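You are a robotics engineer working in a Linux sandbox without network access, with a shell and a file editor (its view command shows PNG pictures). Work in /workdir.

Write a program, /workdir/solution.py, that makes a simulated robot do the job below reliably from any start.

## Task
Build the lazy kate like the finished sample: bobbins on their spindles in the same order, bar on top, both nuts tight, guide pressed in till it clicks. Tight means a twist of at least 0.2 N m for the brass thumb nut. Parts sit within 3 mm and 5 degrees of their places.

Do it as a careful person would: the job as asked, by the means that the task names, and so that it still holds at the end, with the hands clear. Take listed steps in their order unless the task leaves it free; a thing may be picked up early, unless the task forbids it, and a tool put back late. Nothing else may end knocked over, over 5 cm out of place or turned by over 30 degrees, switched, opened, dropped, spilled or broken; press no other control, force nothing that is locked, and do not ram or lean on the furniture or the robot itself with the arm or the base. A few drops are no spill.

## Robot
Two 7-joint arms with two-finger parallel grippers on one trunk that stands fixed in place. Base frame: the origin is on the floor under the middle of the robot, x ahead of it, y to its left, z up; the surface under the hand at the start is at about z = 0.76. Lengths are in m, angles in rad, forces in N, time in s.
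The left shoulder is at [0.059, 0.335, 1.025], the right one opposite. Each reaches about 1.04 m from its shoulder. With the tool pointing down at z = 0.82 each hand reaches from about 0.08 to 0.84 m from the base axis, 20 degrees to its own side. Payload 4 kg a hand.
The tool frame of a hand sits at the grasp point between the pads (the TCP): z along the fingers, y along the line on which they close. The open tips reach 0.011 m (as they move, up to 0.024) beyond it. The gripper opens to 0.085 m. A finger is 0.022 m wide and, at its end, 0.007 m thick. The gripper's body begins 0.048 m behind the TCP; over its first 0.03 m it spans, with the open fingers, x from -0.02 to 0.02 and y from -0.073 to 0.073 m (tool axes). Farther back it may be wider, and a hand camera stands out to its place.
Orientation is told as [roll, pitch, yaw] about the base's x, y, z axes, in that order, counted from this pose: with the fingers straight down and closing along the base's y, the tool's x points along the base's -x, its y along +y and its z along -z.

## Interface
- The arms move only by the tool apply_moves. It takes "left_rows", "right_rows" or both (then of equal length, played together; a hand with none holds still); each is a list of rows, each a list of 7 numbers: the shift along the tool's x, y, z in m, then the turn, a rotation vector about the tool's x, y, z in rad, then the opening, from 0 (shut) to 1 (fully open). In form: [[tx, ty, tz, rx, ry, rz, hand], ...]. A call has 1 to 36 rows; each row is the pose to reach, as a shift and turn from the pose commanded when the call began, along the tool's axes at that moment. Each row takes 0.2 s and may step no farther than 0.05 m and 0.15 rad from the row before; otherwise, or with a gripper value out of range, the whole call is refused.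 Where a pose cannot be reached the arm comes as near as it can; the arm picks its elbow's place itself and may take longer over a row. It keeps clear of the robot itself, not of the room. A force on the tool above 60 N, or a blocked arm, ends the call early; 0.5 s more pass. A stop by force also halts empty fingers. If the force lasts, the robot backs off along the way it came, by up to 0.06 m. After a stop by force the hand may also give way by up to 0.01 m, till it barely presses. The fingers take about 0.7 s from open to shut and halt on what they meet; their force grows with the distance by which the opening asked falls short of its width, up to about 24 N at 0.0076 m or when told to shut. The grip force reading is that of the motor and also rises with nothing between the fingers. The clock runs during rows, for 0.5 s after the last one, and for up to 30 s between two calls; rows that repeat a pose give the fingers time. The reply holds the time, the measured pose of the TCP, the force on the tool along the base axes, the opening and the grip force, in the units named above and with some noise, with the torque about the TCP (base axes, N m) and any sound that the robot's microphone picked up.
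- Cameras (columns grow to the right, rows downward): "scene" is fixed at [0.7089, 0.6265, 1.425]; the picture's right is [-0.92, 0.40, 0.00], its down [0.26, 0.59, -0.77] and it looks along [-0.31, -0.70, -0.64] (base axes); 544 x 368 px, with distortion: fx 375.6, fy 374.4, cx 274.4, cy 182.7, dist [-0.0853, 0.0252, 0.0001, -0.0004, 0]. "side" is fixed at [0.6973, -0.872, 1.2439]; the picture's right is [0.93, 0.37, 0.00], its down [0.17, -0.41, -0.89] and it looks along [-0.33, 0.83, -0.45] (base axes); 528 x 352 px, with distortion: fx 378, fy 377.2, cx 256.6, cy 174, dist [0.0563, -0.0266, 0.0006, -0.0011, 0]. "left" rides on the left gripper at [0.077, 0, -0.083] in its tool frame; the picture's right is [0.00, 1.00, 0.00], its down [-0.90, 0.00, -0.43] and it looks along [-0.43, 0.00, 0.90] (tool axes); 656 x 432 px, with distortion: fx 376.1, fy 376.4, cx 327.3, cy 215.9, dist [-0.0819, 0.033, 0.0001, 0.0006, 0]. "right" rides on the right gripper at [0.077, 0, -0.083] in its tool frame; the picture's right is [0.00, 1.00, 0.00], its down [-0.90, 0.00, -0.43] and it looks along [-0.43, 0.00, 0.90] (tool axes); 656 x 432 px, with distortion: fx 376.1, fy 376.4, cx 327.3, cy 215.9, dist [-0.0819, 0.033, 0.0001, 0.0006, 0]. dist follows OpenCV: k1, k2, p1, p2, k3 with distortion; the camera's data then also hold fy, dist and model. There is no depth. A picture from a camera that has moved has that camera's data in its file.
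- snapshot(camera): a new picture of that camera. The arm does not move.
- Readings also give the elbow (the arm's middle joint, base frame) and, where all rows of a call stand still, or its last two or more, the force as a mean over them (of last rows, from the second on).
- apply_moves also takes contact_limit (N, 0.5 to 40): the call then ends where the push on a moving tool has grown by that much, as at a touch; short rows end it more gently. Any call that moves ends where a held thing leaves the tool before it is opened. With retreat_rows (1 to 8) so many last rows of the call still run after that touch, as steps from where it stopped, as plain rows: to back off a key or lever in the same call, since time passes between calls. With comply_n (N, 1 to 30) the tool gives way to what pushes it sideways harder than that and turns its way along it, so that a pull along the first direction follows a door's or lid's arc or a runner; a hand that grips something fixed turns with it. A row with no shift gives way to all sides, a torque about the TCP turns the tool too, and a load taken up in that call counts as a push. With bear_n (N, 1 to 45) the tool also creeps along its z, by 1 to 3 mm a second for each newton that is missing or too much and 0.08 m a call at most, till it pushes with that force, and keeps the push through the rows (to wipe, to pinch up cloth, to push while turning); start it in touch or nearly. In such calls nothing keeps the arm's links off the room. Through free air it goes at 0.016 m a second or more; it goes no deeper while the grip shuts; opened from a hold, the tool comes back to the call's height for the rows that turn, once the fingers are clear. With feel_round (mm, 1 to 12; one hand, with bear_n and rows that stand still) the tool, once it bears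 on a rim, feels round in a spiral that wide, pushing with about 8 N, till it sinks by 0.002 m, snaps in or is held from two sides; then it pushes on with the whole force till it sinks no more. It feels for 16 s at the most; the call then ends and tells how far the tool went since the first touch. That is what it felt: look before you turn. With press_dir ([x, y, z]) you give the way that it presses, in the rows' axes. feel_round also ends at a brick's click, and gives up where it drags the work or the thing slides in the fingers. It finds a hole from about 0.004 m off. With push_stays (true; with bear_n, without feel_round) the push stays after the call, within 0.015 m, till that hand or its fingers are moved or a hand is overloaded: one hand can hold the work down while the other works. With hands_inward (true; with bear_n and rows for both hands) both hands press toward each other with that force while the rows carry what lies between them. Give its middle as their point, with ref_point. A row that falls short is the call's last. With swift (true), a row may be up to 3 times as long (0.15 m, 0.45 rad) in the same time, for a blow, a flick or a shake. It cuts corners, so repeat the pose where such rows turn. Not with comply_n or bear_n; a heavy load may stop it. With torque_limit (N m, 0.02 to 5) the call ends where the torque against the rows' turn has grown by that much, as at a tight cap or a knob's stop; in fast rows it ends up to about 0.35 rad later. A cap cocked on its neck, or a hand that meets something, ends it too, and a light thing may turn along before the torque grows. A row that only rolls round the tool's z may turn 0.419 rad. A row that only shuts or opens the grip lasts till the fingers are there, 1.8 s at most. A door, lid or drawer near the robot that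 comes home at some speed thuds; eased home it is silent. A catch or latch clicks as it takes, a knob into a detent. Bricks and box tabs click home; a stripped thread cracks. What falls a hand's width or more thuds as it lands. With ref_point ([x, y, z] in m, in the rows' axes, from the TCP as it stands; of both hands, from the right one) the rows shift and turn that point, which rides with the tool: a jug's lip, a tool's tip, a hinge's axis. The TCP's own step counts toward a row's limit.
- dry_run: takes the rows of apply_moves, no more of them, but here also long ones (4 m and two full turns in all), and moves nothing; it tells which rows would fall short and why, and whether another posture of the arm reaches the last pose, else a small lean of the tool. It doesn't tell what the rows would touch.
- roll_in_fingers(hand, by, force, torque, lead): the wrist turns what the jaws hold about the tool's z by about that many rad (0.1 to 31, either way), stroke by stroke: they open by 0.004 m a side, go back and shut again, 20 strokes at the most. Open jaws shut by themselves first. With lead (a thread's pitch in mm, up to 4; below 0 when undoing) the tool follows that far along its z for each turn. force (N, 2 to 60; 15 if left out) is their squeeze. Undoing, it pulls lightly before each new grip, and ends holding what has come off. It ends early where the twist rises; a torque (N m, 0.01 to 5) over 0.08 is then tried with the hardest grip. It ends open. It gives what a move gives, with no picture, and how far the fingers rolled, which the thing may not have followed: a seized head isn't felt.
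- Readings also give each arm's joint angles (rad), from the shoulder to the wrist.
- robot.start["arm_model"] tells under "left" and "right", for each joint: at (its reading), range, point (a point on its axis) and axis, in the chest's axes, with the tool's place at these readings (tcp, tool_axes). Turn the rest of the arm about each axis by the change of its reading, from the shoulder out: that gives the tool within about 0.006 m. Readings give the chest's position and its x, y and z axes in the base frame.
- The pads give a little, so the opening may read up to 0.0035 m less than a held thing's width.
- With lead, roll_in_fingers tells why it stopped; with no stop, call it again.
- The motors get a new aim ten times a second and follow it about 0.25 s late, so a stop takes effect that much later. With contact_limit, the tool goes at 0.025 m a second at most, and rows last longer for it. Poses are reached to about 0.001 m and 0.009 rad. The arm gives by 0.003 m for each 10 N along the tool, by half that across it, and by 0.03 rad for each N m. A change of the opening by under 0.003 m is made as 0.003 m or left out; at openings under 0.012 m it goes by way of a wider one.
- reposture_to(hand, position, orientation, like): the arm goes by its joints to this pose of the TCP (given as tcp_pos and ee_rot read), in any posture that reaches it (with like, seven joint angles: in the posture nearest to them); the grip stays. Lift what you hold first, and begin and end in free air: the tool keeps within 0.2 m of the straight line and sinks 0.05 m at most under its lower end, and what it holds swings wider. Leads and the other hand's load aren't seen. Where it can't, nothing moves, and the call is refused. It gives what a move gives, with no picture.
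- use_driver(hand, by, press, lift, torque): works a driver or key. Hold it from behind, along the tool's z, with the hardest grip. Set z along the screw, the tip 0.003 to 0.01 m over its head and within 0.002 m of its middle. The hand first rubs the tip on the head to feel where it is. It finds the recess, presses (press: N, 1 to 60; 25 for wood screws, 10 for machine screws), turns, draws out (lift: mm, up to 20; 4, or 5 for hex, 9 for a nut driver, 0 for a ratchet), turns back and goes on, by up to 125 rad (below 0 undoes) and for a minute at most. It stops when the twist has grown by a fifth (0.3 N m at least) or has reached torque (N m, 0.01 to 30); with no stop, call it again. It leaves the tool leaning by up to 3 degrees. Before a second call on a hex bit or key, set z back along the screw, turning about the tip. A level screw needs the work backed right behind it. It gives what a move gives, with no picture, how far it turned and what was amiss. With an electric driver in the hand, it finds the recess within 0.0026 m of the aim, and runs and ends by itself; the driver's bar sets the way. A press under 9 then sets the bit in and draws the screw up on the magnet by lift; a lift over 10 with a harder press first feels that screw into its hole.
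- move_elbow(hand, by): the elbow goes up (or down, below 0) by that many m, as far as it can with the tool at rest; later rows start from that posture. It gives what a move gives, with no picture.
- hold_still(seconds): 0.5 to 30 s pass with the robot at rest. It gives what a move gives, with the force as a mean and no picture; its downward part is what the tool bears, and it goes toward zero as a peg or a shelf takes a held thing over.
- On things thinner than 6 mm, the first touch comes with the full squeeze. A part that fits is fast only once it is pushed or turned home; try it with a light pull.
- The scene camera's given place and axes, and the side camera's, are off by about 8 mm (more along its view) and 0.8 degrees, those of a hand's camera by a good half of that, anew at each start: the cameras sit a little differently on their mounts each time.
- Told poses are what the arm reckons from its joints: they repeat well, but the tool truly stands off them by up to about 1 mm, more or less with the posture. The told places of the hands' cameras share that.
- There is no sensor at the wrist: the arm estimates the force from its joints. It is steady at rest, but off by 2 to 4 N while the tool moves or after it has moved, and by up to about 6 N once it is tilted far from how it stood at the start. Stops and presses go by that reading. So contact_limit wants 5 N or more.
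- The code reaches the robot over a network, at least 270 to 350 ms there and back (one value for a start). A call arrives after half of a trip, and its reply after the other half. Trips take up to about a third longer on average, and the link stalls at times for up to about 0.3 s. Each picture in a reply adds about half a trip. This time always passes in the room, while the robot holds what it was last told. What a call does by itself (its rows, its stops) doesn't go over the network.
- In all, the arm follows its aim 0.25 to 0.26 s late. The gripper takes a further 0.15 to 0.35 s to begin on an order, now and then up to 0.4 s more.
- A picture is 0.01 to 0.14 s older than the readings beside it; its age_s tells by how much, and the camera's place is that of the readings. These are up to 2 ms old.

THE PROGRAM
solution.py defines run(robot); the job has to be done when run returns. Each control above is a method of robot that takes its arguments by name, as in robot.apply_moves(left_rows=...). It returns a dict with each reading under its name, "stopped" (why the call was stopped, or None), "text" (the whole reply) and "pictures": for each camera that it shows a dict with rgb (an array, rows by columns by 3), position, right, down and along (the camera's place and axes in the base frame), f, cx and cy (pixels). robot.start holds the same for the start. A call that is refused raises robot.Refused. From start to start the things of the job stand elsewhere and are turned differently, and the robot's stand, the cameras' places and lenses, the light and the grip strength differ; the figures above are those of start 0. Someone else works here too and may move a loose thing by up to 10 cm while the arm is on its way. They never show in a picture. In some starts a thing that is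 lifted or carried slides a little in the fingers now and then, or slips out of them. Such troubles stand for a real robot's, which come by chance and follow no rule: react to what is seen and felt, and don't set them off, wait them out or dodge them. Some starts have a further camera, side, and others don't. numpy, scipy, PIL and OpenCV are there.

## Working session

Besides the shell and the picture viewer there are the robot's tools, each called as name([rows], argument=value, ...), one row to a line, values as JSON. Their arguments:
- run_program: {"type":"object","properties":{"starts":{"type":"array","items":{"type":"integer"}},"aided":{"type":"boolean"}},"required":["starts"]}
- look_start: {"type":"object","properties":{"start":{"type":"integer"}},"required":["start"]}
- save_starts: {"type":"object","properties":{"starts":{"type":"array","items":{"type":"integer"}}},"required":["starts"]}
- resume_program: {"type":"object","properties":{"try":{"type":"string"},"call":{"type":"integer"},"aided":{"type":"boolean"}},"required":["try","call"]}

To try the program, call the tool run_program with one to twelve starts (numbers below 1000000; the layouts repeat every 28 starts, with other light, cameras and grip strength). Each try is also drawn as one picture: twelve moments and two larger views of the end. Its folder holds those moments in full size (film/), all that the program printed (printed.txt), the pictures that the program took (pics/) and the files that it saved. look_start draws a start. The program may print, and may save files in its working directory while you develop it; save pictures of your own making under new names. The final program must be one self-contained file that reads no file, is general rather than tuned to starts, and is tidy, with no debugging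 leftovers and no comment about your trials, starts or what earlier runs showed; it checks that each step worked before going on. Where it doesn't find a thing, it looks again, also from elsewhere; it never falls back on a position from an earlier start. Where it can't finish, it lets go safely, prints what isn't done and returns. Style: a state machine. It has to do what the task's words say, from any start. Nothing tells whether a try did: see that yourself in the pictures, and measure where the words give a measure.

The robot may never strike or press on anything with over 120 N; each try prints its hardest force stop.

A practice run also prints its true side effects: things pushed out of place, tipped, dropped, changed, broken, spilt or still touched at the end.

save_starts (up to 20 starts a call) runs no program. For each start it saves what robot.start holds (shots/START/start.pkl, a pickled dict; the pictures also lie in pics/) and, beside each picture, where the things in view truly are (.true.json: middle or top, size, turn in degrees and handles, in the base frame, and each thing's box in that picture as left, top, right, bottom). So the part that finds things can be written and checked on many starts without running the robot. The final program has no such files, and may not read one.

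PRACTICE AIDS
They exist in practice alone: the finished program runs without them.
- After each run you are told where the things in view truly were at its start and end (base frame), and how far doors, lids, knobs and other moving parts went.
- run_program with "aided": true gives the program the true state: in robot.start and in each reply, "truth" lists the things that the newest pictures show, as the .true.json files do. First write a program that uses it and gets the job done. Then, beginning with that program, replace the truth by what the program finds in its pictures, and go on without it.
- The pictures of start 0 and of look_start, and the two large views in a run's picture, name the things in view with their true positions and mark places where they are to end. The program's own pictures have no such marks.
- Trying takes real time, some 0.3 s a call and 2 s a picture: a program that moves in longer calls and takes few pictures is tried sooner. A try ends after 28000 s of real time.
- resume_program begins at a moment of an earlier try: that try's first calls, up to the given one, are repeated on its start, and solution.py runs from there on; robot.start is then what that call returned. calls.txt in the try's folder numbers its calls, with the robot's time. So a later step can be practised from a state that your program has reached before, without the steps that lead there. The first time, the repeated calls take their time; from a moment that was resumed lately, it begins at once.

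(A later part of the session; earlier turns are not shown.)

```bash
cd /workdir; cat dev/p6_bench.py
```

```text
# ---------------------------------------------------------------- what stands where

Resting = namedtuple("Resting", "height outline_heights axes freedom")
FLAT, UNEVEN, ASKEW = on_table(height=0.0007), on_table(height=0.003, lean=0.03), on_table(height=0.008, lean=0.15)
LEAST_SHARE = {"sample": 0.45, "stand": 0.5, "bobbin": 0.6, "bar": 0.55, "spindle": 0.6, "nut": 0.55, "guide": 0.5}


def lying(radius):
    return Resting(radius, [radius], LYING, UNEVEN)


def on_board(*restings):
    return [Resting(height + BOARD, np.add(outline, BOARD), *rest) for height, outline, *rest in restings]


LAID_OUT = {
    "sample": [Resting(BOARD, [BOARD], UPRIGHT, FLAT)],
    "stand": [Resting(STAND, [STAND], UPRIGHT, FLAT)],
    "bobbin": [Resting(0.049, [0.098], UPRIGHT, FLAT)],
    "bar": [Resting(0.007, [0.014], UPRIGHT, FLAT)],
    "spindle": [Resting(0.080, [0.153], UPRIGHT, on_table(height=0.001, lean=0.015))],
    "nut": [Resting(0.008, [0.016], UPRIGHT, FLAT), Resting(0.008, [0.012], TURNED_OVER, FLAT)],
    "guide": [Resting(height, [height + 0.028], UPRIGHT, on_table(height=0.007, lean=0.05))
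              for height in (0.028, 0.044)] + [lying(0.0095)],
}
FALLEN = {
    "bobbin": [lying(0.026), *on_board(lying(0.026), *LAID_OUT["bobbin"]),
               Resting(0.042, [0.032, 0.052], turn([0.0, 1.2, 0.0]), ASKEW)],
    "bar": [Resting(0.013, [0.026], LYING, ASKEW), Resting(0.015, [0.01, 0.024], turn([0.0, 0.8, 0.0]), ASKEW),
            Resting(0.027, [0.019, 0.034, 0.049], turn([0.16, 0.0, 0.0]), ASKEW),
            *on_board(*LAID_OUT["bar"], Resting(0.013, [0.026], LYING, UNEVEN))],
    "spindle": [lying(0.005), *on_board(lying(0.005)),
                Resting(0.023, [0.01, 0.023, 0.036], turn([0.0, 1.31, 0.0]), ASKEW)],
    "nut": [lying(0.0133), *on_board(*LAID_OUT["nut"], lying(0.0133))],
    "guide": on_board(lying(0.0095), Resting(0.028, [0.056], UPRIGHT, UNEVEN)),
}


class Seat:
    """A place on the base and the part that belongs there."""

    def __init__(self, name, kind, place):
        self.name, self.kind, self.home = name, kind, np.array(place, float)
        self.thread = None
        self.tried = self.filled = False
        self.fast = kind not in ("nut", "guide")
        self.setbacks, self.turned = 0, 0.0

    def travel_left(self, ahead=0.0):
        """How far a nut stands above the bar, once it has been turned further by that angle."""
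        return NUT_TRAVEL * max(0.0, 1 - (self.turned + ahead) / THREAD_ANGLE) if self.kind == "nut" else 0.0

    @property
    def place(self):
        return Pose(self.home + self.travel_left() * UP, UPRIGHT)


def is_possible(thing, others, depth):
    """Whether the thing rests on something and reaches no deeper into anything; the stand has holes for that."""
    points = thing.surface(0.01)
    if any(other.kind == thing.kind and other.distance(thing.pose.p) < 0.002 for other in others):
        return False
    gaps = [(other.kind, other.distance(points).min()) for other in others]
    holder = "stand" if thing.kind in ("spindle", "guide") and is_upright(thing.pose) else None
    return (min([points[:, 2].min() - TABLE, *[gap for _, gap in gaps]]) < depth + 0.005
            and all(gap > -depth for kind, gap in gaps if kind != holder))


def search(kind, restings, wanted, views, known, area, hints=(), doubted=(), thread=None):
    """Up to the wanted number of things of this kind that the views bear out, the clearest first."""
    fits, found = [], []
    for resting in restings if wanted else ():
        pose = Pose((TABLE + resting.height) * UP, resting.axes)
        model = Thing(kind, pose, None if is_upright(pose) else fallen_shape(kind, thread))
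        poses = candidates(model, np.add(resting.outline_heights, TABLE), views, known, area, 50)
        starts = (model.at(pose) for pose in [*hints, *poses] if is_possible(model.at(pose), known, 0.009))
        for start in itertools.islice(starts, len(hints) + wanted + 5):
            result = fit(start, views, known, resting.freedom, (6, 4, 3, 2) if is_upright(pose) else (10, 6, 4, 3, 2))
            doubts = sum(part.kind == kind and part.distance(result.pose.p) < 0.008 for part in doubted)
            margin = result.share - LEAST_SHARE[kind] - 0.15 * doubts
            if margin > 0 and result.witnesses >= 2:
                fits.append(((margin + 0.1) * min(result.witnesses, 6), model.at(result.pose)))
    for _, thing in sorted(fits, key=lambda pair: -pair[0]):
        if len(found) < wanted and is_possible(thing, known + found, 0.004):
            found.append(thing)
    return found


class Bench:
    """What is known of the things on the table."""

    def __init__(self):
        self.base = None
        self.fixtures, self.loose, self.doubted = [], [], []
        sides = ("right", "middle", "left")
        self.seats = [*[Seat(f"{side} spindle", "spindle", (0, y, 0.054)) for side, y in zip(sides, SLOTS)],
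                      *[Seat(f"{side} bobbin", "bobbin", (0, y, 0.049)) for side, y in zip(sides, SLOTS)],
                      Seat("top bar", "bar", (0, 0, POST + 0.007)),
                      *[Seat(f"{side} nut", "nut", (0, y, POST + 0.022)) for side, y in zip(sides[::2], STUDS)],
                      Seat("thread guide", "guide", (-GUIDE_AHEAD, 0, 0.012))]

    def pose_of(self, seat):
        return compose(self.base.pose, seat.place)

    def things(self, without=None):
        built = [Thing(seat.kind, self.pose_of(seat)) for seat in self.seats if seat.filled and seat is not without]
        return [thing for thing in [self.base, *self.fixtures, *self.loose, *built] if thing and thing is not without]

    @property
    def edge(self):
        return self.base.pose.p[0] - TABLE_AHEAD

    def free_spots(self, things):
        """A few places on the table with room between them and the things."""
        offsets = itertools.product((-0.17, -0.145, -0.12, -0.09, -0.06), np.arange(-0.4, 0.5, 0.025), [0.01 - BOARD])
        spots = self.base.pose.p + np.array(list(offsets))
        room = np.min([spots[:, 0] - self.edge - 0.02, *[thing.distance(spots) for thing in things]], axis=0)
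        chosen = []
        for spot in spots[np.argsort(0.04 * norm(spots - self.base.pose.p) - np.minimum(room, 0.07))]:
            if len(chosen) < 6 and all(norm(spot - other) > 0.08 for other in chosen):
                chosen.append(spot)
        return chosen

    def ways_to_fill(self, seat, arms):
        """Plans that bring a part to the seat; else that turn it on the table; else that clear its neighbours away."""
        parts, place = self.parts_for(seat), self.pose_of(seat)
        if not parts:
            raise StepFailed("the part was not found")
        direct = [itertools.islice(plan_transfers(arms, part, place, self.things(part)), 6) for part in parts]
        for _, plan in heapq.merge(*direct, key=lambda pair: pair[0]):
            yield plan
        for part in parts:
            others = self.things(part)
            for _, plan in itertools.islice(plan_detours(arms, part, place, others, self.free_spots(others), self.edge), 6):
                yield plan
        points = np.vstack([part.surface(0.01) for part in parts])
        for gap, part in by_cost((part.distance(points).min() - 0.7 * (part.surface(0.01)[:, 2].max() - TABLE), part)
                                 for part in self.loose if part not in parts):
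            room = [Thing("room", Pose(wanted.pose.p, UPRIGHT), [rod(0.12, (-0.1, 0.1))]) for wanted in parts]
            layings = plan_layings(arms, part, self.things(part), self.free_spots(self.things(part) + room), self.edge)
            for _, (plan, _) in itertools.islice(layings, 6) if gap < 0.02 else ():
                yield plan

    def open_seats(self, kind):
        return [seat for seat in self.seats if seat.kind == kind and not seat.filled]

    def fit_base(self, views, extras, freedom, reaches=(8, 4, 2, 2)):
        """Fits the base together with all that is built on it."""
        built = [solid.moved(seat.place.p) for seat in self.seats if seat.filled for solid in SHAPES[seat.kind]]
        whole = Thing("base", self.base.pose, self.base.solids + built)
        return fit(whole, views, self.fixtures + self.loose + extras, freedom, reaches)

    def glimpse_base(self, view, extras, freedom):
        """Where one view has the base, if it shows enough of it near its known place."""
        for reaches, least_share in (((5, 3, 2), 0.6), ((12, 7, 3, 2), 0.65)):
            seen = self.fit_base([view], extras, freedom, reaches)
            if seen.share > least_share and seen.points >= 40:
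                return seen.pose
        return None

    def find_base(self, views):
        level = TABLE + BOARD
        poses = candidates(Thing("base", Pose(level * UP, UPRIGHT)), [level], views, [], WORK_AREA, 5)
        shares = [max(result.share * min(1.0, result.points / 120) for result in fit_singly(Thing("base", pose), views))
                  for pose in poses]
        if max(shares, default=0.0) < 0.5:
            raise StepFailed("the base was not found")
        self.base = Thing("base", poses[np.argmax(shares)])

    def follow_base(self, views):
        """Brings the base's place up to date; it may have been nudged or moved."""
        if self.fit_base(views, [], FLAT).share < 0.5:
            self.find_base(views)
        self.base.pose = self.fit_base(views, [], FLAT).pose

    def shows_part_on(self, seat, views, extras=()):
        place = self.pose_of(seat)
        result = fit(Thing(seat.kind, place), views, [*self.things(seat), *extras],
                     on_table(0.002, 0.01, 0.003, 0.02), (8, 4, 2, 2))
        return result.share > 0.45 and norm(result.pose.p - place.p) < 0.0045

    def take_stock(self, views):
        """Finds the sample, the spindle stand and every part that is not on the base yet, fallen ones last."""
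        before, self.fixtures, self.loose = self.fixtures, [], []
        area = (self.base.pose.p[0] + np.array([-0.27, 0.2]), WORK_AREA[1])
        for kind in ("sample", "stand"):
            old = [thing for thing in before if thing.kind == kind]
            hints = [thing.pose for thing in old]
            self.fixtures += search(kind, LAID_OUT[kind], 1, views, self.things(), area, hints) or old
        for kind in FALLEN:
            holes = [compose(stand.pose, Pose(np.array([0, y, 0.048]), UPRIGHT))
                     for stand in self.fixtures if (stand.kind, kind) == ("stand", "spindle") for y in STAND_SLOTS]
            self.loose += search(kind, LAID_OUT[kind], len(self.open_seats(kind)), views, self.things(), area,
                                 holes, self.doubted)
        self.tell_threads(views)
        for seat in self.seats:
            rivals = [seat] if seat.kind == "bobbin" else self.open_seats(seat.kind)
            if not seat.filled and len(self.parts_for(seat)) < len(rivals) and (
                    seat.kind != "bobbin" or seat.thread is not None):
                self.loose += search(seat.kind, FALLEN[seat.kind], 1, views, self.things(), area, (),
                                     self.doubted, seat.thread)
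                self.tell_threads(views)

    def tell_threads(self, views):
        """Notes the colours of the loose bobbins and of those in the sample."""
        for part in self.loose:
            if part.kind == "bobbin":
                part.thread = thread_colour(part.pose, views, self.things(part))
        for seat, sample in itertools.product(self.open_seats("bobbin"), self.fixtures):
            if sample.kind == "sample" and seat.thread is None:
                rest = Thing("sample", sample.pose, sample.solids[:-len(SLOTS)])
                beside = [Thing("bobbin", compose(sample.pose, other.place))
                          for other in self.seats if other.kind == "bobbin" and other is not seat]
                seat.thread = thread_colour(compose(sample.pose, seat.place), views,
                                            self.things(sample) + [rest] + beside)

    def parts_for(self, seat):
        """The loose parts that would do for the seat; a bobbin has to match the sample's."""
        parts = [part for part in self.loose if part.kind == seat.kind]
        if seat.kind != "bobbin":
            return parts
        seats = [other for other in self.seats if other.kind == "bobbin"]
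        if any(other.thread is None for other in seats):
            return []
        return [part for part in parts if part.thread is not None
                and min(seats, key=lambda other: norm(other.thread - part.thread)) is seat]


# ---------------------------------------------------------------- parts in the hand

def between_pads(kind, in_hand):
    """The pose in the hand once the pads have centred and squared the part."""
    axis = long_axis(kind, in_hand)
    return Pose(in_hand.p * [1, 0, 1], turn_onto(axis, axis * [1, 0, 1]) @ in_hand.R)


def pad_point(tool, kind):
    return to_world(tool, [0.0, 0.0, finger_reach(GRIP_WIDTH[kind]) - 0.015])


def in_fingers(tool, part):
    """Spread of the ways in which a held part may be off: it can slide and swing between the pads."""
    shifts, turns = tool.R * [0.003, 0.001, 0.003], tool.R * [0.01, 0.06, 0.01]
    lever = part.pose.p - pad_point(tool, part.kind)
    return np.block([[shifts, np.cross(turns.T, lever).T], [np.zeros((3, 3)), turns]])


def knowledge(part, freedom, eye, others):
    """What a view from this eye tells about the ways in which the part may be off."""
    pixel = 1 / 376
    outline = outline_of(part, eye, others, pixel)
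    points = to_world(part.pose, outline.points)
    effect = np.hstack([outline.outward, np.cross(points - part.pose.p, outline.outward)]) @ freedom
    effect /= 3 * pixel * norm(points - eye)[:, None]
    return effect.T @ effect


def plan_watch(observer, tool, part, target, eyes, things):
    """Poses for the free hand, first those that leave least doubt about the lower end of the part in the other."""
    freedom, points = in_fingers(tool, part), gripper_points(FULL_OPENING)
    known = np.eye(6) + sum(knowledge(part, freedom, eye, things) for eye in eyes)
    end = freedom[:3] + np.cross(freedom[3:].T, (lowest_point(part) - part.pose.p[2]) * UP).T
    options = []
    for azimuth, tilt, distance in itertools.product(ALL_ROUND, (0.7, 0.95, 1.2), (0.28, 0.35)):
        pose = view_pose(target, azimuth, tilt, distance)
        eye = to_world(pose, CAMERA_PLACE)
        is_new = all(norm(unit(eye - target) - unit(used - target)) > 0.4 for used in eyes)
        if is_new and observer.strain(pose) < 2.0 and clearance(points, [pose], things + [part]) > 0.03:
            gain = knowledge(part, freedom, eye, things)
            doubt = np.sqrt(np.trace(end @ np.linalg.solve(known + gain, end.T)))
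            options.append((2000 * doubt + observer.strain(pose), pose))
    return [pose for _, pose in sorted(options, key=lambda pair: pair[0])]


def fit_held(part, tool, views, others):
    """Fits the held part, if need be from starts at which it has slid or swung in the fingers."""
    best = fit(part, views, others, in_fingers(tool, part), (8, 4, 2, 2))
    if best.share < 0.6:
        pivot, least_share = pad_point(tool, part.kind), best.share + 0.12
        for drop, swing in itertools.product((0.0, 0.006, 0.013, -0.006), (0.0, 0.12, -0.12, 0.28, -0.28)):
            start = part.at(shifted(turned_about(part.pose, pivot, swing * tool.R[:, 1]), -drop * UP))
            result = fit(start, views, others, in_fingers(tool, start), (8, 4, 2, 2))
            if result.share > max(best.share, least_share):
                best = result
    return best
```

```bash
cd /workdir; cat dev/p7_task.py
```

```text
# ---------------------------------------------------------------- the job

TIGHT, MOST_TWIST, PRESSING_FORCE = 0.2, 0.5, 30
LEAST_DEPTH = {"spindle": 0.006, "bobbin": 0.012, "bar": 0.011, "nut": 0.004, "guide": 0.006}
MOST_SETBACKS = 6


class BadHold(StepFailed):
    """The part has to be taken anew."""


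class Builder:
    """The state machine: each state is a method that returns the next one."""

    def __init__(self, robot):
        self.robot = robot
        self.arms = [Arm(robot, "left"), Arm(robot, "right")]
        self.bench = Bench()
        self.sweeps, self.fresh_views, self.doubts = 0, [], []
        self.seat = self.bench.seats[0]
        self.plan = self.trouble = None
        self.nut = self.stroke = None
        self.base_seen = False
        self.retries = self.misses = self.resisted = 0

    def run(self):
        state = self.get_ready
        while state:
            try:
                state = state()
            except (StepFailed, self.robot.Refused) as trouble:
                print(f"{self.seat.name}: {trouble}")
                self.trouble = trouble
                self.seat.setbacks += 1
                state = None if self.seat.setbacks > MOST_SETBACKS + 2 else self.recover
        undone = [seat.name for seat in self.bench.seats if not (seat.filled and seat.fast)]
        print("; ".join(["Not done: " + ", ".join(undone) if undone else "The lazy kate is built", *self.doubts]))

    # -------- helpers

    def other(self, arm):
        return self.arms[1 - self.arms.index(arm)]

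    def obstacles(self, arm):
        other = self.other(arm)
        return self.bench.things() + [other.gripper, other.wrist] + ([other.load] if other.held else [])

    def try_going(self, arm, goal):
        """Goes to the goal if there is a clear way that the arm can follow."""
        if norm(goal.p - arm.aim.p) + norm(turn_of(goal.R @ arm.aim.R.T)) < 0.005:
            return True
        route = plan_carry(arm, goal, self.bench.things(), self.bench.edge) if arm.held else []
        if not (route and arm.can_follow(route)):
            route = plan_route(arm, goal, self.obstacles(arm), max(arm.width, arm.opening))
            if not (route and arm.can_follow(route)):
                return False
        arm.travel(route)
        arm.keep_elbow_up()
        return True

    def go(self, arm, goal):
        self.park(self.other(arm))
        if not self.try_going(arm, goal):
            self.park(arm)
            if not self.try_going(arm, goal):
                raise StepFailed(f"there is no clear way for the {arm.name} hand")

    def park(self, arm):
        """Withdraws a hand to its ready pose and posture, if need be once the other has made way."""
        other = self.other(arm)
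        if norm(arm.ready.p - arm.aim.p) < 0.02 and not arm.is_contorted:
            return
        if not (self.try_going(arm, arm.ready)
                or (not other.held and self.try_going(other, other.ready) and self.try_going(arm, arm.ready))):
            arm.rise(max(0.0, 1.15 - arm.aim.p[2]))
            arm.reposture()
        elif arm.is_contorted:
            arm.reposture()

    def look_from(self, arm, poses):
        if not self.other(arm).held:
            self.park(self.other(arm))
        arm.opening = FULL_OPENING
        return [arm.look() for pose in poses if self.try_going(arm, arm.within_reach(pose, 0.02))]

    def sweep(self, middle, distances, zigzag):
        """Views from above, at these distances to each side of the middle, each time from other places."""
        shift = 0.04 * heading(2.4 * self.sweeps)[:2] * (self.sweeps > 1)
        self.sweeps += 1
        views = []
        for arm in self.arms[::-1]:
            stops = [np.array([*(middle + shift + [zigzag * (-1) ** (i + self.sweeps), arm.side * distance]), TABLE])
                     for i, distance in enumerate(distances)]
            views += self.look_from(arm, [view_pose(stop, 0.0, 0.52, 0.41, 0.0) for stop in stops])
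        return views

    def look_round_base(self, arm):
        middle = self.bench.base.pose.p - [0.016, 0.0, 0.0]
        ahead = bearing(middle - arm.shoulder)
        angles = ((0.9, 0.6, 0.17), (0.0, 0.35, 0.3), (-0.9, 0.6, 0.17), (0.0, 0.8, 0.0))
        return self.look_from(arm, [view_pose(middle, ahead + aside, tilt, 0.32, lead) for aside, tilt, lead in angles])

    def own_view(self):
        """The working hand's view, which also tells where the base stands for this hand."""
        arm, view = self.arm, self.arm.look()
        seen = self.bench.glimpse_base(view, [arm.load] if arm.held else [], on_table(0.002, 0.006, 0.0007))
        self.base_seen = seen is not None
        if seen:
            self.bench.base.pose = seen
        return view

    def side_view(self):
        """The free hand's view, tied to where the working hand has the base."""
        arm, view = self.arm, self.other(self.arm).look()
        seen = self.bench.glimpse_base(view, [arm.gripper] + ([arm.load] if arm.held else []),
                                       on_table(0.003, 0.01, 0.0015, 0.003))
        if seen:
            view.told, view.slack = compose(compose(self.bench.base.pose, inverse(seen)), view.told), 0.0003
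            self.base_seen = True
        return view

    def seated_pose(self):
        """Where the working hand has to be for the held part to sit on its seat."""
        arm, bench = self.arm, self.bench
        seated = plan_seating(arm, arm.held.kind, arm.held.pose, bench.pose_of(self.seat), bench.things(), arm.aim)[1]
        if seated is None:
            raise BadHold("the part cannot be seated as it is held")
        return seated

    def in_view(self):
        """The tool pose above the seat at which the held part stands out against the table."""
        height = ENTRY[self.seat.kind] + (0.045 if self.seat.kind == "spindle" else 0.016)
        return self.arm.within_reach(shifted(self.seated_pose(), height * UP))

    def locate_held(self):
        """Measures how the part sits in the fingers, as its own hand and, from two or three sides, the free one see it."""
        arm, observer, part = self.arm, self.other(self.arm), self.arm.load
        things, target = self.bench.things() + [arm.gripper], (part.pose.p + self.bench.pose_of(self.seat).p) / 2
        wrists = [arm.wrist, arm.wrist.at(self.seated_pose())]
        views, observer.opening = [self.own_view()], FULL_OPENING
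        for looks in range(3):
            poses = plan_watch(observer, arm.pose, part, target, [view.camera.p for view in views], things + wrists)
            if any(self.try_going(observer, pose) for pose in poses[:12]):
                views.append(self.side_view())
            if looks:
                result = fit_held(part, arm.pose, views, things)
                if self.base_seen and result.share > 0.55:
                    break
        if not self.base_seen:
            raise StepFailed("the base is not where it was")
        if result.share > 0.4:
            arm.held.pose = compose(inverse(arm.pose), result.pose)

    def round_nut(self, angle, ahead=0.0):
        """The tool pose on the nut at that angle of the stroke, once the nut has been turned further by ahead."""
        return shifted(turned_about(self.stroke[0], self.nut.pose.p, -angle * UP), self.seat.travel_left(ahead) * UP)

    def twist(self, begin, end, step, limit):
        """Turns the nut through a part of the stroke and lets go; tells whether it resisted with that torque."""
        def angle():
            return wrap(bearing(self.stroke[0].R[:, 1]) - bearing(arm.pose.R[:, 1]) - 1.5) + 1.5

        def steps(first, last, size):
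            return np.linspace(first, last, int(abs(last - first) / size + 0.99) + 1)[1:]

        arm, seat = self.arm, self.seat
        arm.travel([self.round_nut(a) for a in steps(angle(), begin, STROKE_STEP)] or [self.round_nut(begin)])
        self.close_on("nut", GRIP_WIDTH["nut"])
        resisted = arm.play([self.round_nut(a, a - begin) for a in steps(begin, end, step)], torque_limit=limit)
        seat.turned += angle() - begin
        arm.grip(release_opening("nut"))
        return resisted

    def close_on(self, kind, width):
        self.arm.grip(0.0)
        if not (-0.01 if kind == "bobbin" else -0.005) < self.arm.width - width < 0.004:
            raise StepFailed(f"the fingers did not close on the {kind}")

    # -------- states

    def get_ready(self):
        for arm in self.arms:
            arm.move(Pose(at_height(arm.aim.p, max(1.12, arm.aim.p[2])), arm.aim.R))
            arm.reposture()
        return self.find_base

    def find_base(self):
        self.bench.find_base(self.sweep(np.array([0.66, 0.0]), (0.2, 0.07) if self.sweeps else (0.1,), 0.0))
        return self.calibrate

    def calibrate(self):
        for arm in self.arms:
            views = self.look_round_base(arm)
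            result = calibrate(arm.mount_error, self.bench.base, views)
            if result.share < 0.6 or result.witnesses < 3:
                arm.mount_error[:], self.bench.base = 0.0, None
                raise StepFailed(f"the {arm.name} camera could not be tied to the base")
            self.bench.base.pose = result.pose
            self.fresh_views += views
        return self.survey

    def survey(self):
        views = self.fresh_views or self.look_round_base(self.arm)
        self.fresh_views = []
        views += self.sweep(self.bench.base.pose.p[:2] + [-0.09, 0.04], (0.41, 0.29, 0.17, 0.05), 0.05)
        self.bench.follow_base(views)
        if self.seat.tried:
            self.seat.filled = self.bench.shows_part_on(self.seat, views)
        self.bench.take_stock(views)
        return self.choose

    def choose(self):
        bench = self.bench
        unfinished = [seat for seat in bench.seats if not (seat.filled and seat.fast)]
        if not unfinished:
            return self.finish
        self.seat = unfinished[0]
        if self.seat.filled:
            return self.reach_nut if self.seat.kind == "nut" else self.press_on_top
        self.seat.turned = 0.0
        self.park(self.arm)
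        self.park(self.other(self.arm))
        for plan in bench.ways_to_fill(self.seat, self.arms):
            arm = plan.arm
            above = [arm.within_reach(Pose(at_height(pose.p, 1.0), pose.R), 0.01) for pose in (plan.grasp, plan.goal)]
            way = [*by_way_of(arm, arm.aim, above[0]), plan.grasp, *by_way_of(arm, *above), plan.goal]
            if (plan_route(arm, drawn_up(plan.grasp, APPROACH), self.obstacles(arm), plan.opening)
                    and arm.can_follow(along_route(way, 0.1, 0.3))):
                self.plan, self.arm = plan, arm
                return self.pick
        raise StepFailed("the part cannot be reached")

    def pick(self):
        arm, plan, part = self.arm, self.plan, self.plan.part
        arm.opening = plan.opening
        self.go(arm, drawn_up(plan.grasp, APPROACH))
        is_round = part.kind != "bar" and is_upright(part.pose)
        freedom = on_table(0.003, 0.001 if is_round else 0.03, 0.0005, 0.003)
        result = fit(part, [arm.look()], self.bench.things(part), freedom, (10, 5, 3, 2))
        self.bench.doubted.append(part)
        if result.share < (0.5 if is_upright(part.pose) else 0.35):
            raise StepFailed("the part is not where it was")
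        change = compose(result.pose, inverse(part.pose))
        grasp, part.pose = compose(change, plan.grasp), result.pose
        self.plan = plan._replace(grasp=grasp, part_pose=compose(change, plan.part_pose))
        arm.settle(drawn_up(grasp, APPROACH), grasp.p)
        if arm.move(grasp, 0.01, contact_limit=8) and norm(arm.pose.p - grasp.p) > 0.003:
            raise StepFailed("the fingers met something on the way down")
        self.close_on(part.kind, grip_width(part, grasp.R[:, 1]))
        arm.held = Thing(part.kind, between_pads(part.kind, compose(inverse(arm.pose), self.plan.part_pose)))
        self.bench.doubted.remove(part)
        self.bench.loose.remove(part)
        self.retries = self.misses = 0
        arm.play([shifted(arm.aim, z * UP) for z in (0.003, 0.008, 0.014)])
        return self.set_down if plan.is_detour else self.carry

    def set_down(self):
        """Lays the part on the table, to be taken anew."""
        arm, plan = self.arm, self.plan
        self.go(arm, shifted(plan.goal, 0.015 * UP))
        arm.move(plan.goal, 0.003, contact_limit=7)
        self.bench.loose.append(arm.load)
        arm.held = None
        arm.grip(plan.opening)
        arm.rise(0.05)
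        self.seat.setbacks += 0.5
        return self.survey if self.seat.setbacks <= MOST_SETBACKS else self.finish

    def carry(self):
        self.seat.tried = True
        self.go(self.arm, self.in_view())
        return self.line_up

    def line_up(self):
        arm, kind = self.arm, self.seat.kind
        self.locate_held()
        if norm(turn_of(self.in_view().R @ arm.pose.R.T)) > 0.08:
            self.misses += 1
            if self.misses > 4:
                raise BadHold("the part does not keep its place in the fingers")
            return self.carry
        seated = self.seated_pose()
        hover = shifted(seated, (ENTRY[kind] + HOVER) * UP)
        hovering = arm.held.at(compose(hover, arm.held.pose))
        if not arm.can_follow(along_route([arm.aim, hover, shifted(seated, -0.005 * UP)], 0.02, 0.1)):
            self.park(self.other(arm))
        arm.settle(hover, at_height(hovering.pose.p, lowest_point(hovering)))
        self.plan = self.plan._replace(goal=seated)
        return self.insert

    def insert(self):
        arm, kind, seated = self.arm, self.seat.kind, self.plan.goal
        rise = release_rise(kind, seated, self.bench.things())[0] - 0.002 * (kind == "nut")

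        def is_on():
            return ENTRY[kind] - (arm.pose.p[2] - seated.p[2]) > LEAST_DEPTH[kind]

        arm.heard = ""
        arm.move(shifted(seated, rise * UP), 0.004, contact_limit=7)
        if not is_on():
            arm.bear_down(10, feel_round=4)
            if is_on():
                arm.move(Pose(at_height(arm.aim.p, seated.p[2] + rise), arm.aim.R), 0.004, contact_limit=7)
        if not is_on():
            arm.travel(between(arm.aim, self.in_view(), 0.006, 0.05))
            self.misses += 1
            if self.misses > 1:
                raise StepFailed("the part does not go on")
            return self.line_up
        return self.press if kind == "guide" else self.release

    def press(self):
        self.arm.bear_down(PRESSING_FORCE)
        self.seat.fast = "snap" in self.arm.heard or "click" in self.arm.heard
        return self.release

    def release(self):
        arm = self.arm
        arm.held = None
        arm.grip(release_opening(self.seat.kind))
        arm.rise(0.06)
        return self.check

    def check(self):
        bench, seat = self.bench, self.seat
        if not (bench.shows_part_on(seat, [self.own_view(), self.side_view()], [self.arm.gripper])
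                or bench.shows_part_on(seat, self.look_round_base(self.arm))):
            raise StepFailed("the part does not sit in its place")
        seat.filled = True
        return self.choose

    def press_on_top(self):
        """Presses a guide that stands in its hole but has not clicked with the shut fingertips."""
        arm, top = self.arm, to_world(self.bench.pose_of(self.seat), [0.0, 0.0, 0.028])
        R = tool_axes(bearing(top - arm.shoulder) / 2, 0.6)
        touching = Pose(top - R @ [-0.011, 0.0, finger_reach(0.0)], R)
        self.seat.setbacks += 1
        if self.seat.setbacks > MOST_SETBACKS:
            return self.finish
        arm.opening = 0.0
        self.go(arm, shifted(touching, 0.04 * UP))
        arm.move(touching, 0.004, contact_limit=7)
        return self.press

    def reach_nut(self):
        """Brings the hand that has most room for turning round the nut, centred by its own camera."""
        bench, seat = self.bench, self.seat
        nut = Thing("nut", bench.pose_of(seat))
        home = nut.at(shifted(nut.pose, -seat.travel_left() * UP))
        arm, stroke = max([(arm, plan_stroke(arm, home, bench.things(seat))) for arm in self.arms],
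                          key=lambda pair: len(pair[1]))
        if len(stroke) < 3:
            raise StepFailed("there is no room to turn the nut")
        self.arm, self.resisted = arm, 0
        self.park(arm)
        arm.opening = release_opening("nut")
        self.go(arm, shifted(stroke[len(stroke) // 2], 0.05 * UP))
        seen = fit(nut, [arm.look()], bench.things(seat), on_table(0.002, 0.001), (8, 4, 2, 2))
        if seen.share < 0.5:
            raise StepFailed("the nut is not on its stud")
        shift = at_height(seen.pose.p - nut.pose.p, 0.0)
        self.nut, self.stroke = home.at(shifted(home.pose, shift)), [shifted(pose, shift) for pose in stroke]
        middle = self.round_nut(STROKE_STEP * (len(stroke) // 2))
        arm.settle(shifted(middle, 0.02 * UP), self.nut.pose.p)
        arm.move(middle, 0.01)
        return self.turn_nut

    def turn_nut(self):
        """One stroke; once the nut is down, the fingers slip on it with all the twist that they can give."""
        span = STROKE_STEP * (len(self.stroke) - 1)
        begin = 0.0 if self.seat.turned < THREAD_ANGLE else max(0.0, span / 2 - 0.6)
        self.twist(begin, span - begin, STROKE_STEP, MOST_TWIST)
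        return self.try_nut if self.seat.turned > THREAD_ANGLE else self.turn_nut

    def try_nut(self):
        """The nut counts as tight once it has twice withstood a short, slow turn with the twist that is asked for."""
        seat, middle = self.seat, STROKE_STEP * (len(self.stroke) - 1) / 2
        self.resisted += self.twist(middle - 0.14, middle + 0.14, 0.04, TIGHT)
        if self.resisted < 2 and seat.turned < THREAD_ANGLE + 4 * np.pi:
            return self.turn_nut
        self.arm.rise(0.05)
        if self.resisted < 2:
            if not self.bench.shows_part_on(seat, self.look_round_base(self.arm)):
                seat.turned = 0.0
                raise StepFailed("the nut has not come down on the bar")
            self.doubts.append(f"the twist of the {seat.name} could not be felt")
        seat.fast = True
        return self.choose

    def recover(self):
        """Frees the hands and picks the way to go on."""
        for arm in self.arms:
            arm.aim = arm.pose
            if not arm.held and arm.opening < arm.width + 0.003:
                arm.grip(min(FULL_OPENING, arm.width + 0.012))
        given_up = self.seat.setbacks > MOST_SETBACKS
        if self.arm.held:
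            self.retries += 1
            is_stuck = given_up or self.retries > 2 or self.plan.is_detour or isinstance(self.trouble, BadHold)
            return self.put_back if is_stuck else self.find_again
        self.park(self.arm)
        return self.finish if given_up else self.survey if self.bench.base else self.find_base

    def find_again(self):
        """With the part still in the hand and out of the way, the free hand looks for the base."""
        self.go(self.arm, shifted(self.plan.grasp, 0.04 * UP))
        self.bench.follow_base(self.look_round_base(self.other(self.arm)))
        return self.carry

    def put_back(self):
        arm = self.arm
        place = compose(self.plan.part_pose, inverse(arm.held.pose))
        if arm.strain(place) == np.inf or place.R[2, 2] > -0.3:
            place = self.plan.grasp
        self.go(arm, shifted(place, 0.04 * UP))
        if arm.move(place, 0.004, contact_limit=7) and arm.pose.p[2] > place.p[2] + 0.015:
            arm.bear_down(10, feel_round=4)
        arm.held = None
        return self.recover

    def finish(self):
        for arm in self.arms:
            self.park(arm)
        return None


def run(robot):
    Builder(robot).run()
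```

```bash
cd /workdir; cat dev/z_log.py tmp/chaos.py dev/lg.sh tmp/ev5.py dev/lib.py tmp/ed.py
```

```text
# ================================================================ development logging (not in the final file)
import pickle, time, traceback
np.set_printoptions(precision=4, suppress=True, linewidth=220)
DEV = dict(n=0, truth={}, b=None, t=0.0, calls=0)
LOGF = open('log.txt', 'w')


def log(*a):
    print('[%d %.0fs]' % (DEV['calls'], DEV['t']), *a, file=LOGF); LOGF.flush()


def mm(v):
    return '(' + ','.join('%.1f' % x for x in np.asarray(v) * 1000) + ')'


NAMES = dict(base='lazy kate base', sample='finished sample', stand='spindle stand', spindle='wooden spindle', bobbin='bobbin', bar='top bar', nut='thumb nut', guide='thread guide')


def true_of(kind, p, T=None):
    c = [t for t in (T if T is not None else DEV.get('last') or []) if NAMES[kind] in t['name']]
    return min(c, key=lambda t: norm(np.array(t['centre']) - p)) if c else None


def vs(thing, T=None):
    t = true_of(thing.kind, thing.pose.p, T)
    if not t: return 'no truth'
    p = thing.pose.p
    if thing.kind in ('base', 'sample'): p = at_height(to_world(thing.pose, [-0.0215, 0, 0]), t['centre'][2])
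    if thing.kind == 'stand': p = p - 0.016 * UP
    return 'err%s tilt %s/%.1f' % (mm(p - t['centre']), t.get('tilt'), np.degrees(np.arccos(min(1, abs(thing.pose.R[2, 2])))))


class Spy:
    def __init__(self, robot): self._r = robot
    def __getattr__(self, name):
        f = getattr(self._r, name)
        if name in ('start', 'Refused'): return f
        def call(**kw):
            out = f(**kw); DEV['calls'] += 1; DEV['t'] = out.get('t', DEV['t'])
            if name == 'snapshot':
                DEV['last'] = out.get('truth'); DEV['pic'] = out['pictures'][kw['camera']]
                DEV.setdefault('all', []).extend(out.get('truth') or [])
            elif name == 'dry_run':
                if 'fall short' in out['text']: log('   dry', out['text'][:5], out['text'].split('(', 1)[1][:90].replace(' (1 is at the shoulder)', ''))
            else:
                h = 'left' if 'left_rows' in kw or kw.get('hand') == 'left' else 'right'
                opts = {k: v for k, v in kw.items() if 'rows' not in k and k not in ('position', 'orientation', 'like', 'press_dir')}
                if out['stopped'] or out.get('heard') or 'out of reach' in out['text'] or name in ('move_elbow', 'reposture_to') and DEV['calls'] > 5 or 'bear_n' in kw or DEV.get('verbose'):
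                    log('   call' if name == 'apply_moves' else '   ' + name, h, opts, 'p', out[h + '_tcp_pos'], 'F', out[h + '_contact_force'], 'M', out[h + '_moment'], 'w', out[h + '_gripper_width'], (str(out['stopped'])[:18] + str(out['stopped'])[28:60] if out['stopped'] else '') + '', out.get('heard') or '', 'SHORT ' + out['text'].split('as the arm can:')[-1][:90] if 'out of reach' in out['text'] else '', out[h + '_joint angles'] if 'out of reach' in out['text'] else '')
            return out
        return call


_look = Arm.look
def look(self):
    v = _look(self); b = DEV['b']
    things = [(t.kind, tuple(t.pose)) for t in b.bench.things()]
    pickle.dump(dict(pic=dict(DEV['pic']), cam=self.name, truth=DEV['last'], read={k: x for k, x in self.reading.items() if k != 'pictures'}, err=self.mount_error.copy(), things=things,
                     arms={a.name: (tuple(a.pose), a.width, a.held and (a.held.kind, tuple(a.held.pose))) for a in b.arms}), open('snap%03d_%s_%s.pkl' % (DEV['n'], self.name, DEV['state']), 'wb'))
    v.n = DEV['n']; DEV['n'] += 1
    return v
Arm.look = look

_fit = fit
def fit(thing, views, others, freedom, reaches=(5, 3, 2)):
    r = _fit(thing, views, others, freedom, reaches)
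    if DEV['state'] not in ('survey', 'find_base', 'calibrate') and not DEV.get('quiet') and (thing.kind != 'base' or r.share < 0.6 or r.points < 40 or norm(r.pose.p - thing.pose.p) > 0.003):
        log('   ' + DEV['state'], thing.kind, [v.n for v in views], 'share %.2f n%d' % (r.share, r.points), 'moved', mm(r.pose.p - thing.pose.p), vs(thing.at(r.pose), DEV.get('all', [])[::-1][:25]))
    return r

_fit_held = fit_held
def fit_held(part, tool, views, others):
    DEV['quiet'] = True; r = _fit_held(part, tool, views, others); DEV['quiet'] = False
    log('   held', part.kind, [v.n for v in views], 'share %.2f n%d' % (r.share, r.points), 'moved', mm((r.pose.p - part.pose.p)), 'rot', (turn_of(r.pose.R @ part.pose.R.T) @ tool.R).round(3).tolist(), vs(part.at(r.pose)))
    return r

_calibrate = calibrate
def calibrate(e, base, views):
    r = _calibrate(e, base, views); log('   calib', len(views), 'share %.2f' % r.share, e, vs(base.at(r.pose), DEV.get('all', [])[::-1])); return r


class Dumper(pickle.Pickler):
    def persistent_id(self, o):
        if isinstance(o, Spy): return 'robot'
        if isinstance(o, type) and globals().get(o.__name__) is o and o.__module__ == __name__: return o.__name__
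        if isinstance(o, Exception): return 'none'


def restore(b, path):
    class Loader(pickle.Unpickler):
        def persistent_load(self, k): return b.robot if k == 'robot' else None if k == 'none' else globals()[k]
    b.__dict__.update(Loader(open(path, 'rb')).load()); name = path.rsplit('/', 1)[1][10:-4]
    DEV['calls'] = int(path.rsplit('/', 1)[1][5:9]); b.get_ready = getattr(b, name)


def wrap_state(name):
    f = getattr(Builder, name)
    def g(self):
        DEV['state'] = name; DEV['b'] = self; t0 = time.process_time()
        if name in ('choose', 'carry', 'line_up', 'recover', 'insert', 'reach_nut', 'press'):
            for a in self.arms: a.reading = {k: v for k, v in a.reading.items() if k != 'pictures'}
            Dumper(open('state%04d_%s.pkl' % (DEV['calls'], name), 'wb')).dump({k: v for k, v in self.__dict__.items() if not callable(v) or k == 'robot'})
        if name == 'survey' and not self.fresh_views: DEV['all'] = []
        if name not in ('release', 'choose', 'carry', 'line_up', 'check', 'pick', 'insert', 'turn_nut', 'try_nut'): log(name.upper(), self.seat.name)
        try:
            nxt = f(self)
        except (StepFailed, self.robot.Refused) as e:
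            log('!! FAILED', name, repr(e)[:200]); raise
        if name == 'survey':
            log('    stock', ' | '.join('%s %s' % (t.kind[:3], vs(t, DEV['all'][::-1])[3:].split(' ')[0] + ('' if is_upright(t.pose) else ' LYING')) for t in [self.bench.base] + self.bench.fixtures + self.bench.loose), [len(self.bench.parts_for(s)) for s in self.bench.seats[3:6]])
        if name == 'choose' and nxt == self.pick:
            p = self.plan; log('   plan', self.seat.name, p.arm.name, ('DETOUR %s to %s' % (p.part.kind, p.goal.p)) * p.is_detour, 'from', p.part.pose.p, 'tilt %.2f az %.2f roll %.2f -> %.2f %.2f' % (np.arcsin(p.grasp.R[2, 0]), bearing(p.grasp.R[:, 0]), p.grasp.R[2, 1], np.arctan2(p.goal.R[2, 0], -p.goal.R[2, 2]), bearing(np.cross(UP, p.goal.R[:, 1]))))
        if name == 'try_nut': log('   try_nut turned %.1f resisted %d ->' % (self.seat.turned, self.resisted), nxt.__name__, 'span', len(self.stroke), 'yaw', (true_of('nut', self.nut.pose.p) or {}).get('yaw'))
        if name == 'insert': log('   insert ->', nxt.__name__, 'left %.1f' % (1000 * (self.arm.pose.p[2] - self.plan.goal.p[2])))
        if time.process_time() - t0 > 12: log('   cpu %.0f' % (time.process_time() - t0))
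        return nxt
    g.__name__ = name
    setattr(Builder, name, g)
for _n in STATES: wrap_state(_n)


def run(robot):
    DEV['state'] = ''
    try:
        b = Builder(Spy(robot)); DEV['b'] = b
        if 'prepare' in globals(): prepare(b)
        b.run()
        log('END', [s.name for s in b.bench.seats if not (s.filled and s.fast)])
    except Exception:
        log(traceback.format_exc())
    print('.' * 10)

import random
CH = dict(done=set(), rng=None, f=open('chaos.txt', 'w'))
MOST_SETBACKS = 4
def clog(*a):
    print('[%d]' % DEV['calls'], *a, file=CH['f']); CH['f'].flush(); log('  CHAOS', *a)

_carry = Builder.carry
def carry(self):
    arm = self.arm
    if CH['rng'] is None: CH['rng'] = random.Random(int(1e6 * abs(self.bench.base.pose.p[1])) + SEED)
    if self.seat.name not in CH['done']:
        CH['done'].add(self.seat.name)
        if CH['rng'].random() < SHARE:
            DEV['state'] = 'carry'; self.seat.tried = True
            self.park(self.other(arm))
            route = plan_carry(arm, self.in_view(), self.bench.things(), self.bench.edge)
            if route and arm.can_follow(route):
                k = min(len(route) - 1, int(len(route) * CH['rng'].uniform(0.1, 1.1)))
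                if k > 20: arm.play(route[:k - 10]); route = route[k - 10:]; k = 10
                route = (route + [route[-1]] * 4)[:k + 5]
                rows = arm.rows(route); kind = arm.held.kind
                for r in rows[max(0, k - 2):]: r[6] = min(1.0, (GRIP_WIDTH[kind] + 0.016) / FULL_OPENING)
                part = arm.held.at(compose(route[k], arm.held.pose))
                arm.reading = self.robot.apply_moves(**{arm.name + '_rows': rows}); arm.held = None; arm.opening = rows[-1][6] * FULL_OPENING
                clog('DROP', self.seat.name, 'at', (part.pose.p - self.bench.base.pose.p).round(3)[:2], 'h %.3f' % (lowest_point(part) - TABLE))
                self.seat.setbacks -= 1
                raise StepFailed('chaos drop')
    return _carry(self)
carry.__name__ = 'carry'; Builder.carry = carry

def true_pose(kind, t, views, others):
    c, tilt, yaw = np.array(t['centre']), np.radians(t['tilt']), np.radians(t['yaw'])
    ways = [turn((yaw + a) * UP) @ turn(np.eye(3)[ax] * tilt) for a in (0, np.pi / 2, np.pi, -np.pi / 2) for ax in ((0, 1) if kind == 'bar' else (0,))]
    rs = [_fit(Thing(kind, Pose(c, R)), views, others, on_table(0.001, 0.1, 0.001, 0.02), (5, 3, 2)) for R in ways]
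    best = max(range(len(rs)), key=lambda i: rs[i].share + (0.05 if i % 2 == 0 and kind != 'bar' else 0))
    return Pose(c, rs[best].pose.R), rs[best].share

_take_stock = Bench.take_stock
def take_stock(self, views):
    _take_stock(self, views)
    T = []
    for t in DEV.get('all', [])[::-1]:
        kind = next((k for k in GRIP_WIDTH if NAMES[k] in t['name']), None)
        if kind and not any(o['name'] == t['name'] and norm(np.subtract(o['centre'], t['centre'])) < 0.006 for _, o in T): T.append((kind, t))
    if not T: return
    T = [(k, t) for k, t in T if not any(s.filled and s.kind == k and norm(self.pose_of(s).p - t['centre']) < 0.01 for s in self.seats)]
    CH['n'] = CH.get('n', 0) + 1
    pickle.dump(dict(snaps=[v.n for v in views], truth=T, loose=[(t.kind, tuple(t.pose)) for t in self.loose], fixed=[(t.kind, tuple(t.pose)) for t in self.things() if t not in self.loose],
                     threads=[s.thread for s in self.seats[3:6]], filled=[s.filled for s in self.seats]), open('stock%02d.pkl' % CH['n'], 'wb'))
    def same(part, k, t): return part.kind == k and norm(part.pose.p - t['centre']) < 0.005 and (abs(np.degrees(np.arccos(np.clip(part.pose.R[2, 2], -1, 1))) - t['tilt']) < 15 or k not in ('nut', 'guide'))
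    def tell(t): return '%s %s z%.3f tilt %d' % (t['name'], (np.array(t['centre']) - self.base.pose.p).round(3)[:2], t['centre'][2] - TABLE, t['tilt'])
    for part in list(self.loose):
        if not any(same(part, k, t) for k, t in T):
            clog('  FALSE', part.kind, (part.pose.p - self.base.pose.p).round(3)); self.loose.remove(part)
    for k, t in T:
        if not any(same(part, k, t) for part in self.loose):
            pose, share = true_pose(k, t, views, self.things())
            clog('  MISS', CH['n'], tell(t), 'share %.2f' % share)
            if t['centre'][2] > TABLE:
                part = Thing(k, pose); part.thread = thread_colour(pose, views, self.things()) if k == 'bobbin' else None
                part.told = True; self.loose.append(part)
        elif k == DEV['b'].seat.kind and t['tilt'] > 10: clog('  found', CH['n'], tell(t))
Bench.take_stock = take_stock

_fit2 = fit
def fit(thing, views, others, freedom, reaches=(5, 3, 2)):
    r = _fit2(thing, views, others, freedom, reaches)
    if DEV['state'] == 'pick' and getattr(thing, 'told', False) and r.share < 0.5: return r._replace(pose=thing.pose, share=0.5)
    return r

_finish = Builder.finish
def finish(self):
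    left = [s for s in self.bench.seats if not (s.filled and s.fast)]
    if left:
        clog('GIVEN UP', self.seat.name, self.trouble)
        gone = [self.seat] + [s for s in left if s.kind == 'bobbin' and self.seat.kind == 'spindle' and s.home[1] == self.seat.home[1]] + [s for s in left if s.kind == 'nut' and self.seat.kind == 'bar']
        for s in gone: s.filled = s.fast = True; s.tried = False; s.home = s.home + [0.0, 5.0, 0.0]
        self.sweeps += 1
        return self.survey
    return _finish(self)
finish.__name__ = 'finish'; Builder.finish = finish

_reach_nut = Builder.reach_nut
def reach_nut(self):
    if SKIP_NUTS:
        self.seat.fast = True
        return self.choose
    return _reach_nut(self)
reach_nut.__name__ = 'reach_nut'; Builder.reach_nut = reach_nut
SEED, SHARE, SKIP_NUTS = 0, 1.0, True
#!/bin/bash
# lg.sh run from-pattern [lines]
f=$(ls -d /workdir/runs/*$1 | tail -1)/log.txt
grep -m1 -A${3:-40} -e "$2" $f | sed -e 's/the force on the tool changed//; s/ tilt 0\/0\.[0-9]//; s/  */ /g; s/stopped in row/row/; s/ M \[[^]]*\]//' | cut -c1-${4:-190}
exec(open('/workdir/dev/lib.py').read())
# planner on the recorded scenes: the 'choose' state after each drop
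import re,builtins
_P=Plan
def old_state(f):
    global Plan
    class Plan(tuple):
        def __new__(c,*a): return None
    b=load_state(f); Plan=_P; return b
cases=pickle.load(open('tmp/cases.pkl','rb')); sel=sys.argv[2:]
cs=[c for c in cases if c[3]['centre'][2]<0.9 and '%d/%d'%c[:2] not in('200/10','200/11') and (not sel or c[2] in sel or '%d/%d'%c[:2] in sel)]
for s,n,k,t in cs[int(sys.argv[1])::2]:
    fs=sorted(glob.glob(f'runs/027_start{s}/state*_choose.pkl')); t0=os.path.getmtime(f'runs/027_start{s}/stock{n:02d}.pkl'); c=np.array(t['centre'])
    for f in fs:
        b=old_state(f); part=[p for p in b.bench.loose if p.kind==k and norm(p.pose.p-c)<0.006]
        if part: break
    else: print(s,n,k,'no state'); continue
    part=part[0]; bench=b.bench; 
    for x in bench.loose: x.thread=None if x.kind!='bobbin' else np.ones(3)
    seat=(bench.open_seats(k) or [x for x in bench.seats if x.kind==k])[-1]; seat.filled=False; seat.home[1]%=5 if seat.home[1]>2 else 1e9 if seat.home[1]>0 else -1e9
    if seat.home[1]>2: seat.home[1]-=5
    bench.parts_for=lambda seat:[part]; line='%d/%d %s t%d %s:'%(s,n,k[:3],t['tilt'],mm(c-bench.base.pose.p)); t0=time.process_time()
    for a in b.arms: a.aim=a.ready
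    for step in range(5):
        plan=next((p for p in bench.ways_to_fill(seat,b.arms) if plan_route(p.arm,drawn_up(p.grasp,APPROACH),bench.things(),p.opening)),None)
        if plan is None: line+=' NONE'; break
        line+=' %s[%s t%.1f r%.1f>%.1f]'%('direct' if not plan.is_detour else 'detour' if plan.part is part else 'move-'+plan.part.kind[:3],plan.arm.name[0],np.arcsin(plan.grasp.R[2,0]),plan.grasp.R[2,1],np.arctan2(plan.goal.R[2,0],-plan.goal.R[2,2]))
        if not plan.is_detour: break
        laid=compose(plan.goal,compose(inverse(plan.grasp),plan.part_pose))
        if plan.part.kind=='bar': laid=Pose(at_height(laid.p, TABLE + 0.007), turn((bearing(laid.R[:, 1]) - np.pi / 2) * UP))
        plan.part.pose=laid
    print(line,'%.0fs'%(time.process_time()-t0),flush=True)
import sys,glob,pickle,time,os; sys.path.insert(0,'/workdir')
from PIL import Image
for _f in sorted(glob.glob('/workdir/dev/p[1-7]_*.py')): exec(compile(open(_f).read(),_f,'exec'))
np.set_printoptions(precision=4,suppress=True,linewidth=200)
def save(im,p='/workdir/tmp/m.png'): Image.fromarray(np.clip(im,0,255).astype(np.uint8)).save(p)
def tool_pose(r,h): return Pose(np.array(r[h+'_tcp_pos']),Rotation.from_euler('xyz',r[h+'_ee_rot']).as_matrix()@np.diag([-1.,1,-1]))
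def mm(v): return '('+','.join('%.1f'%x for x in np.asarray(v)*1000)+')'
def rundir(run): return glob.glob(f'/workdir/runs/*{run}')[-1]
def load_view(f,err=None):
    s=pickle.load(open(f,'rb')); h=s['cam']; r=s['read']
    v=View(s['pic'],s['err'] if err is None else err[h],Thing('gripper',tool_pose(r,h),gripper_shape(r[h+'_gripper_width']))); v.name=os.path.basename(f)[4:-4]; v.hand=h; v.truth=s['truth']; v.read=r
    v.things=[Thing(k,Pose(*p)) for k,p in s.get('things',[])]; v.arms=s.get('arms'); return v
def snap(run,n,err=None): return load_view(glob.glob(rundir(run)+'/snap%03d*.pkl'%n)[0],err)
def load_run(run,upto=16):
    err={'left':np.zeros(6),'right':np.zeros(6)}; T=[]
    V=[load_view(f,err) for f in sorted(glob.glob(rundir(run)+'/snap*.pkl'))[:upto]]
    for v in V:
        for t in v.truth or []:
            if not any(o['name']==t['name'] and o['centre']==t['centre'] for o in T): T.append(t)
    return V,T,err
def hands_of(v):
    out={}
    for n,(p,w,held) in v.arms.items():
        out[n]=(Thing('gripper',Pose(*p),gripper_shape(w)), held and Thing(held[0],compose(Pose(*p),Pose(*held[1]))))
    return out
def overlay(v,things,others=(),k=2,crop=None,reach=2):
    im=cv2.resize(v.rgb,None,fx=k,fy=k,interpolation=cv2.INTER_CUBIC).clip(0,255).astype(np.uint8)
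    for t in things:
        for m in match(t,[v],[x for x in [*things,*others] if x is not t],reach):
            uv=v.project(to_world(t.pose,m.outline.points)); ok=m.found&(norm(uv-m.edge)<1)
            for p,g in zip(uv,ok): cv2.circle(im,tuple(np.round(((p+.5)*k-.5)*16).astype(int)),18,(0,255,0) if g else (255,0,0),-1,cv2.LINE_AA,4)
    if crop is not None:
        c=v.project(crop[0])*k; w,h=crop[1]; im=cv2.getRectSubPix(im,(w,h),tuple(map(float,c)))
    return cv2.putText(im,v.name,(5,18),0,0.5,(0,255,0),1)
def grid(ims,cols):
    ims=list(ims)
    while len(ims)%cols: ims.append(ims[0]*0)
    return np.vstack([np.hstack(ims[i:i+cols]) for i in range(0,len(ims),cols)])
RUNS=['013_start%d'%i for i in (113,114,116,117,119,120,122,124,126,128,130,139)]
def tru(T,name): return [np.array(t['centre']) for t in T if name in t['name']]
def load_state(path):
    class L(pickle.Unpickler):
        def persistent_load(self,k): return None if k in('robot','none') else globals()[k]
    b=Builder.__new__(Builder); b.__dict__.update(L(open(path,'rb')).load()); return b
def stock(s,n,run='027'):
    d=pickle.load(open(f'/workdir/runs/{run}_start{s}/stock{n:02d}.pkl','rb')); d['views']=[snap(f'{run}_start{s}',k) for k in d['snaps']]
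    d['fixed']=[Thing(k,Pose(*p)) for k,p in d['fixed']]; return d
def best_view(views,c):
    ok=[v for v in views if v.contains(v.project(c),70) and v.uncovered[tuple(v.project(c)[::-1].astype(int))]] or views
    return min(ok,key=lambda v:norm((v.camera.p-c)[:2])+0.5*norm(v.camera.p-c))
def sub(path, old, new, count=1):
    path = '/workdir/dev/' + path
    s = open(path).read()
    assert old in s, (path, old[:70])
    open(path, 'w').write(s.replace(old, new, count))
def between_marks(path, a, b, new):
    path = '/workdir/dev/' + path
    s = open(path).read(); i = s.index(a); j = s.index(b, i) if b else len(s)
    open(path, 'w').write(s[:i] + new + s[j:])
```

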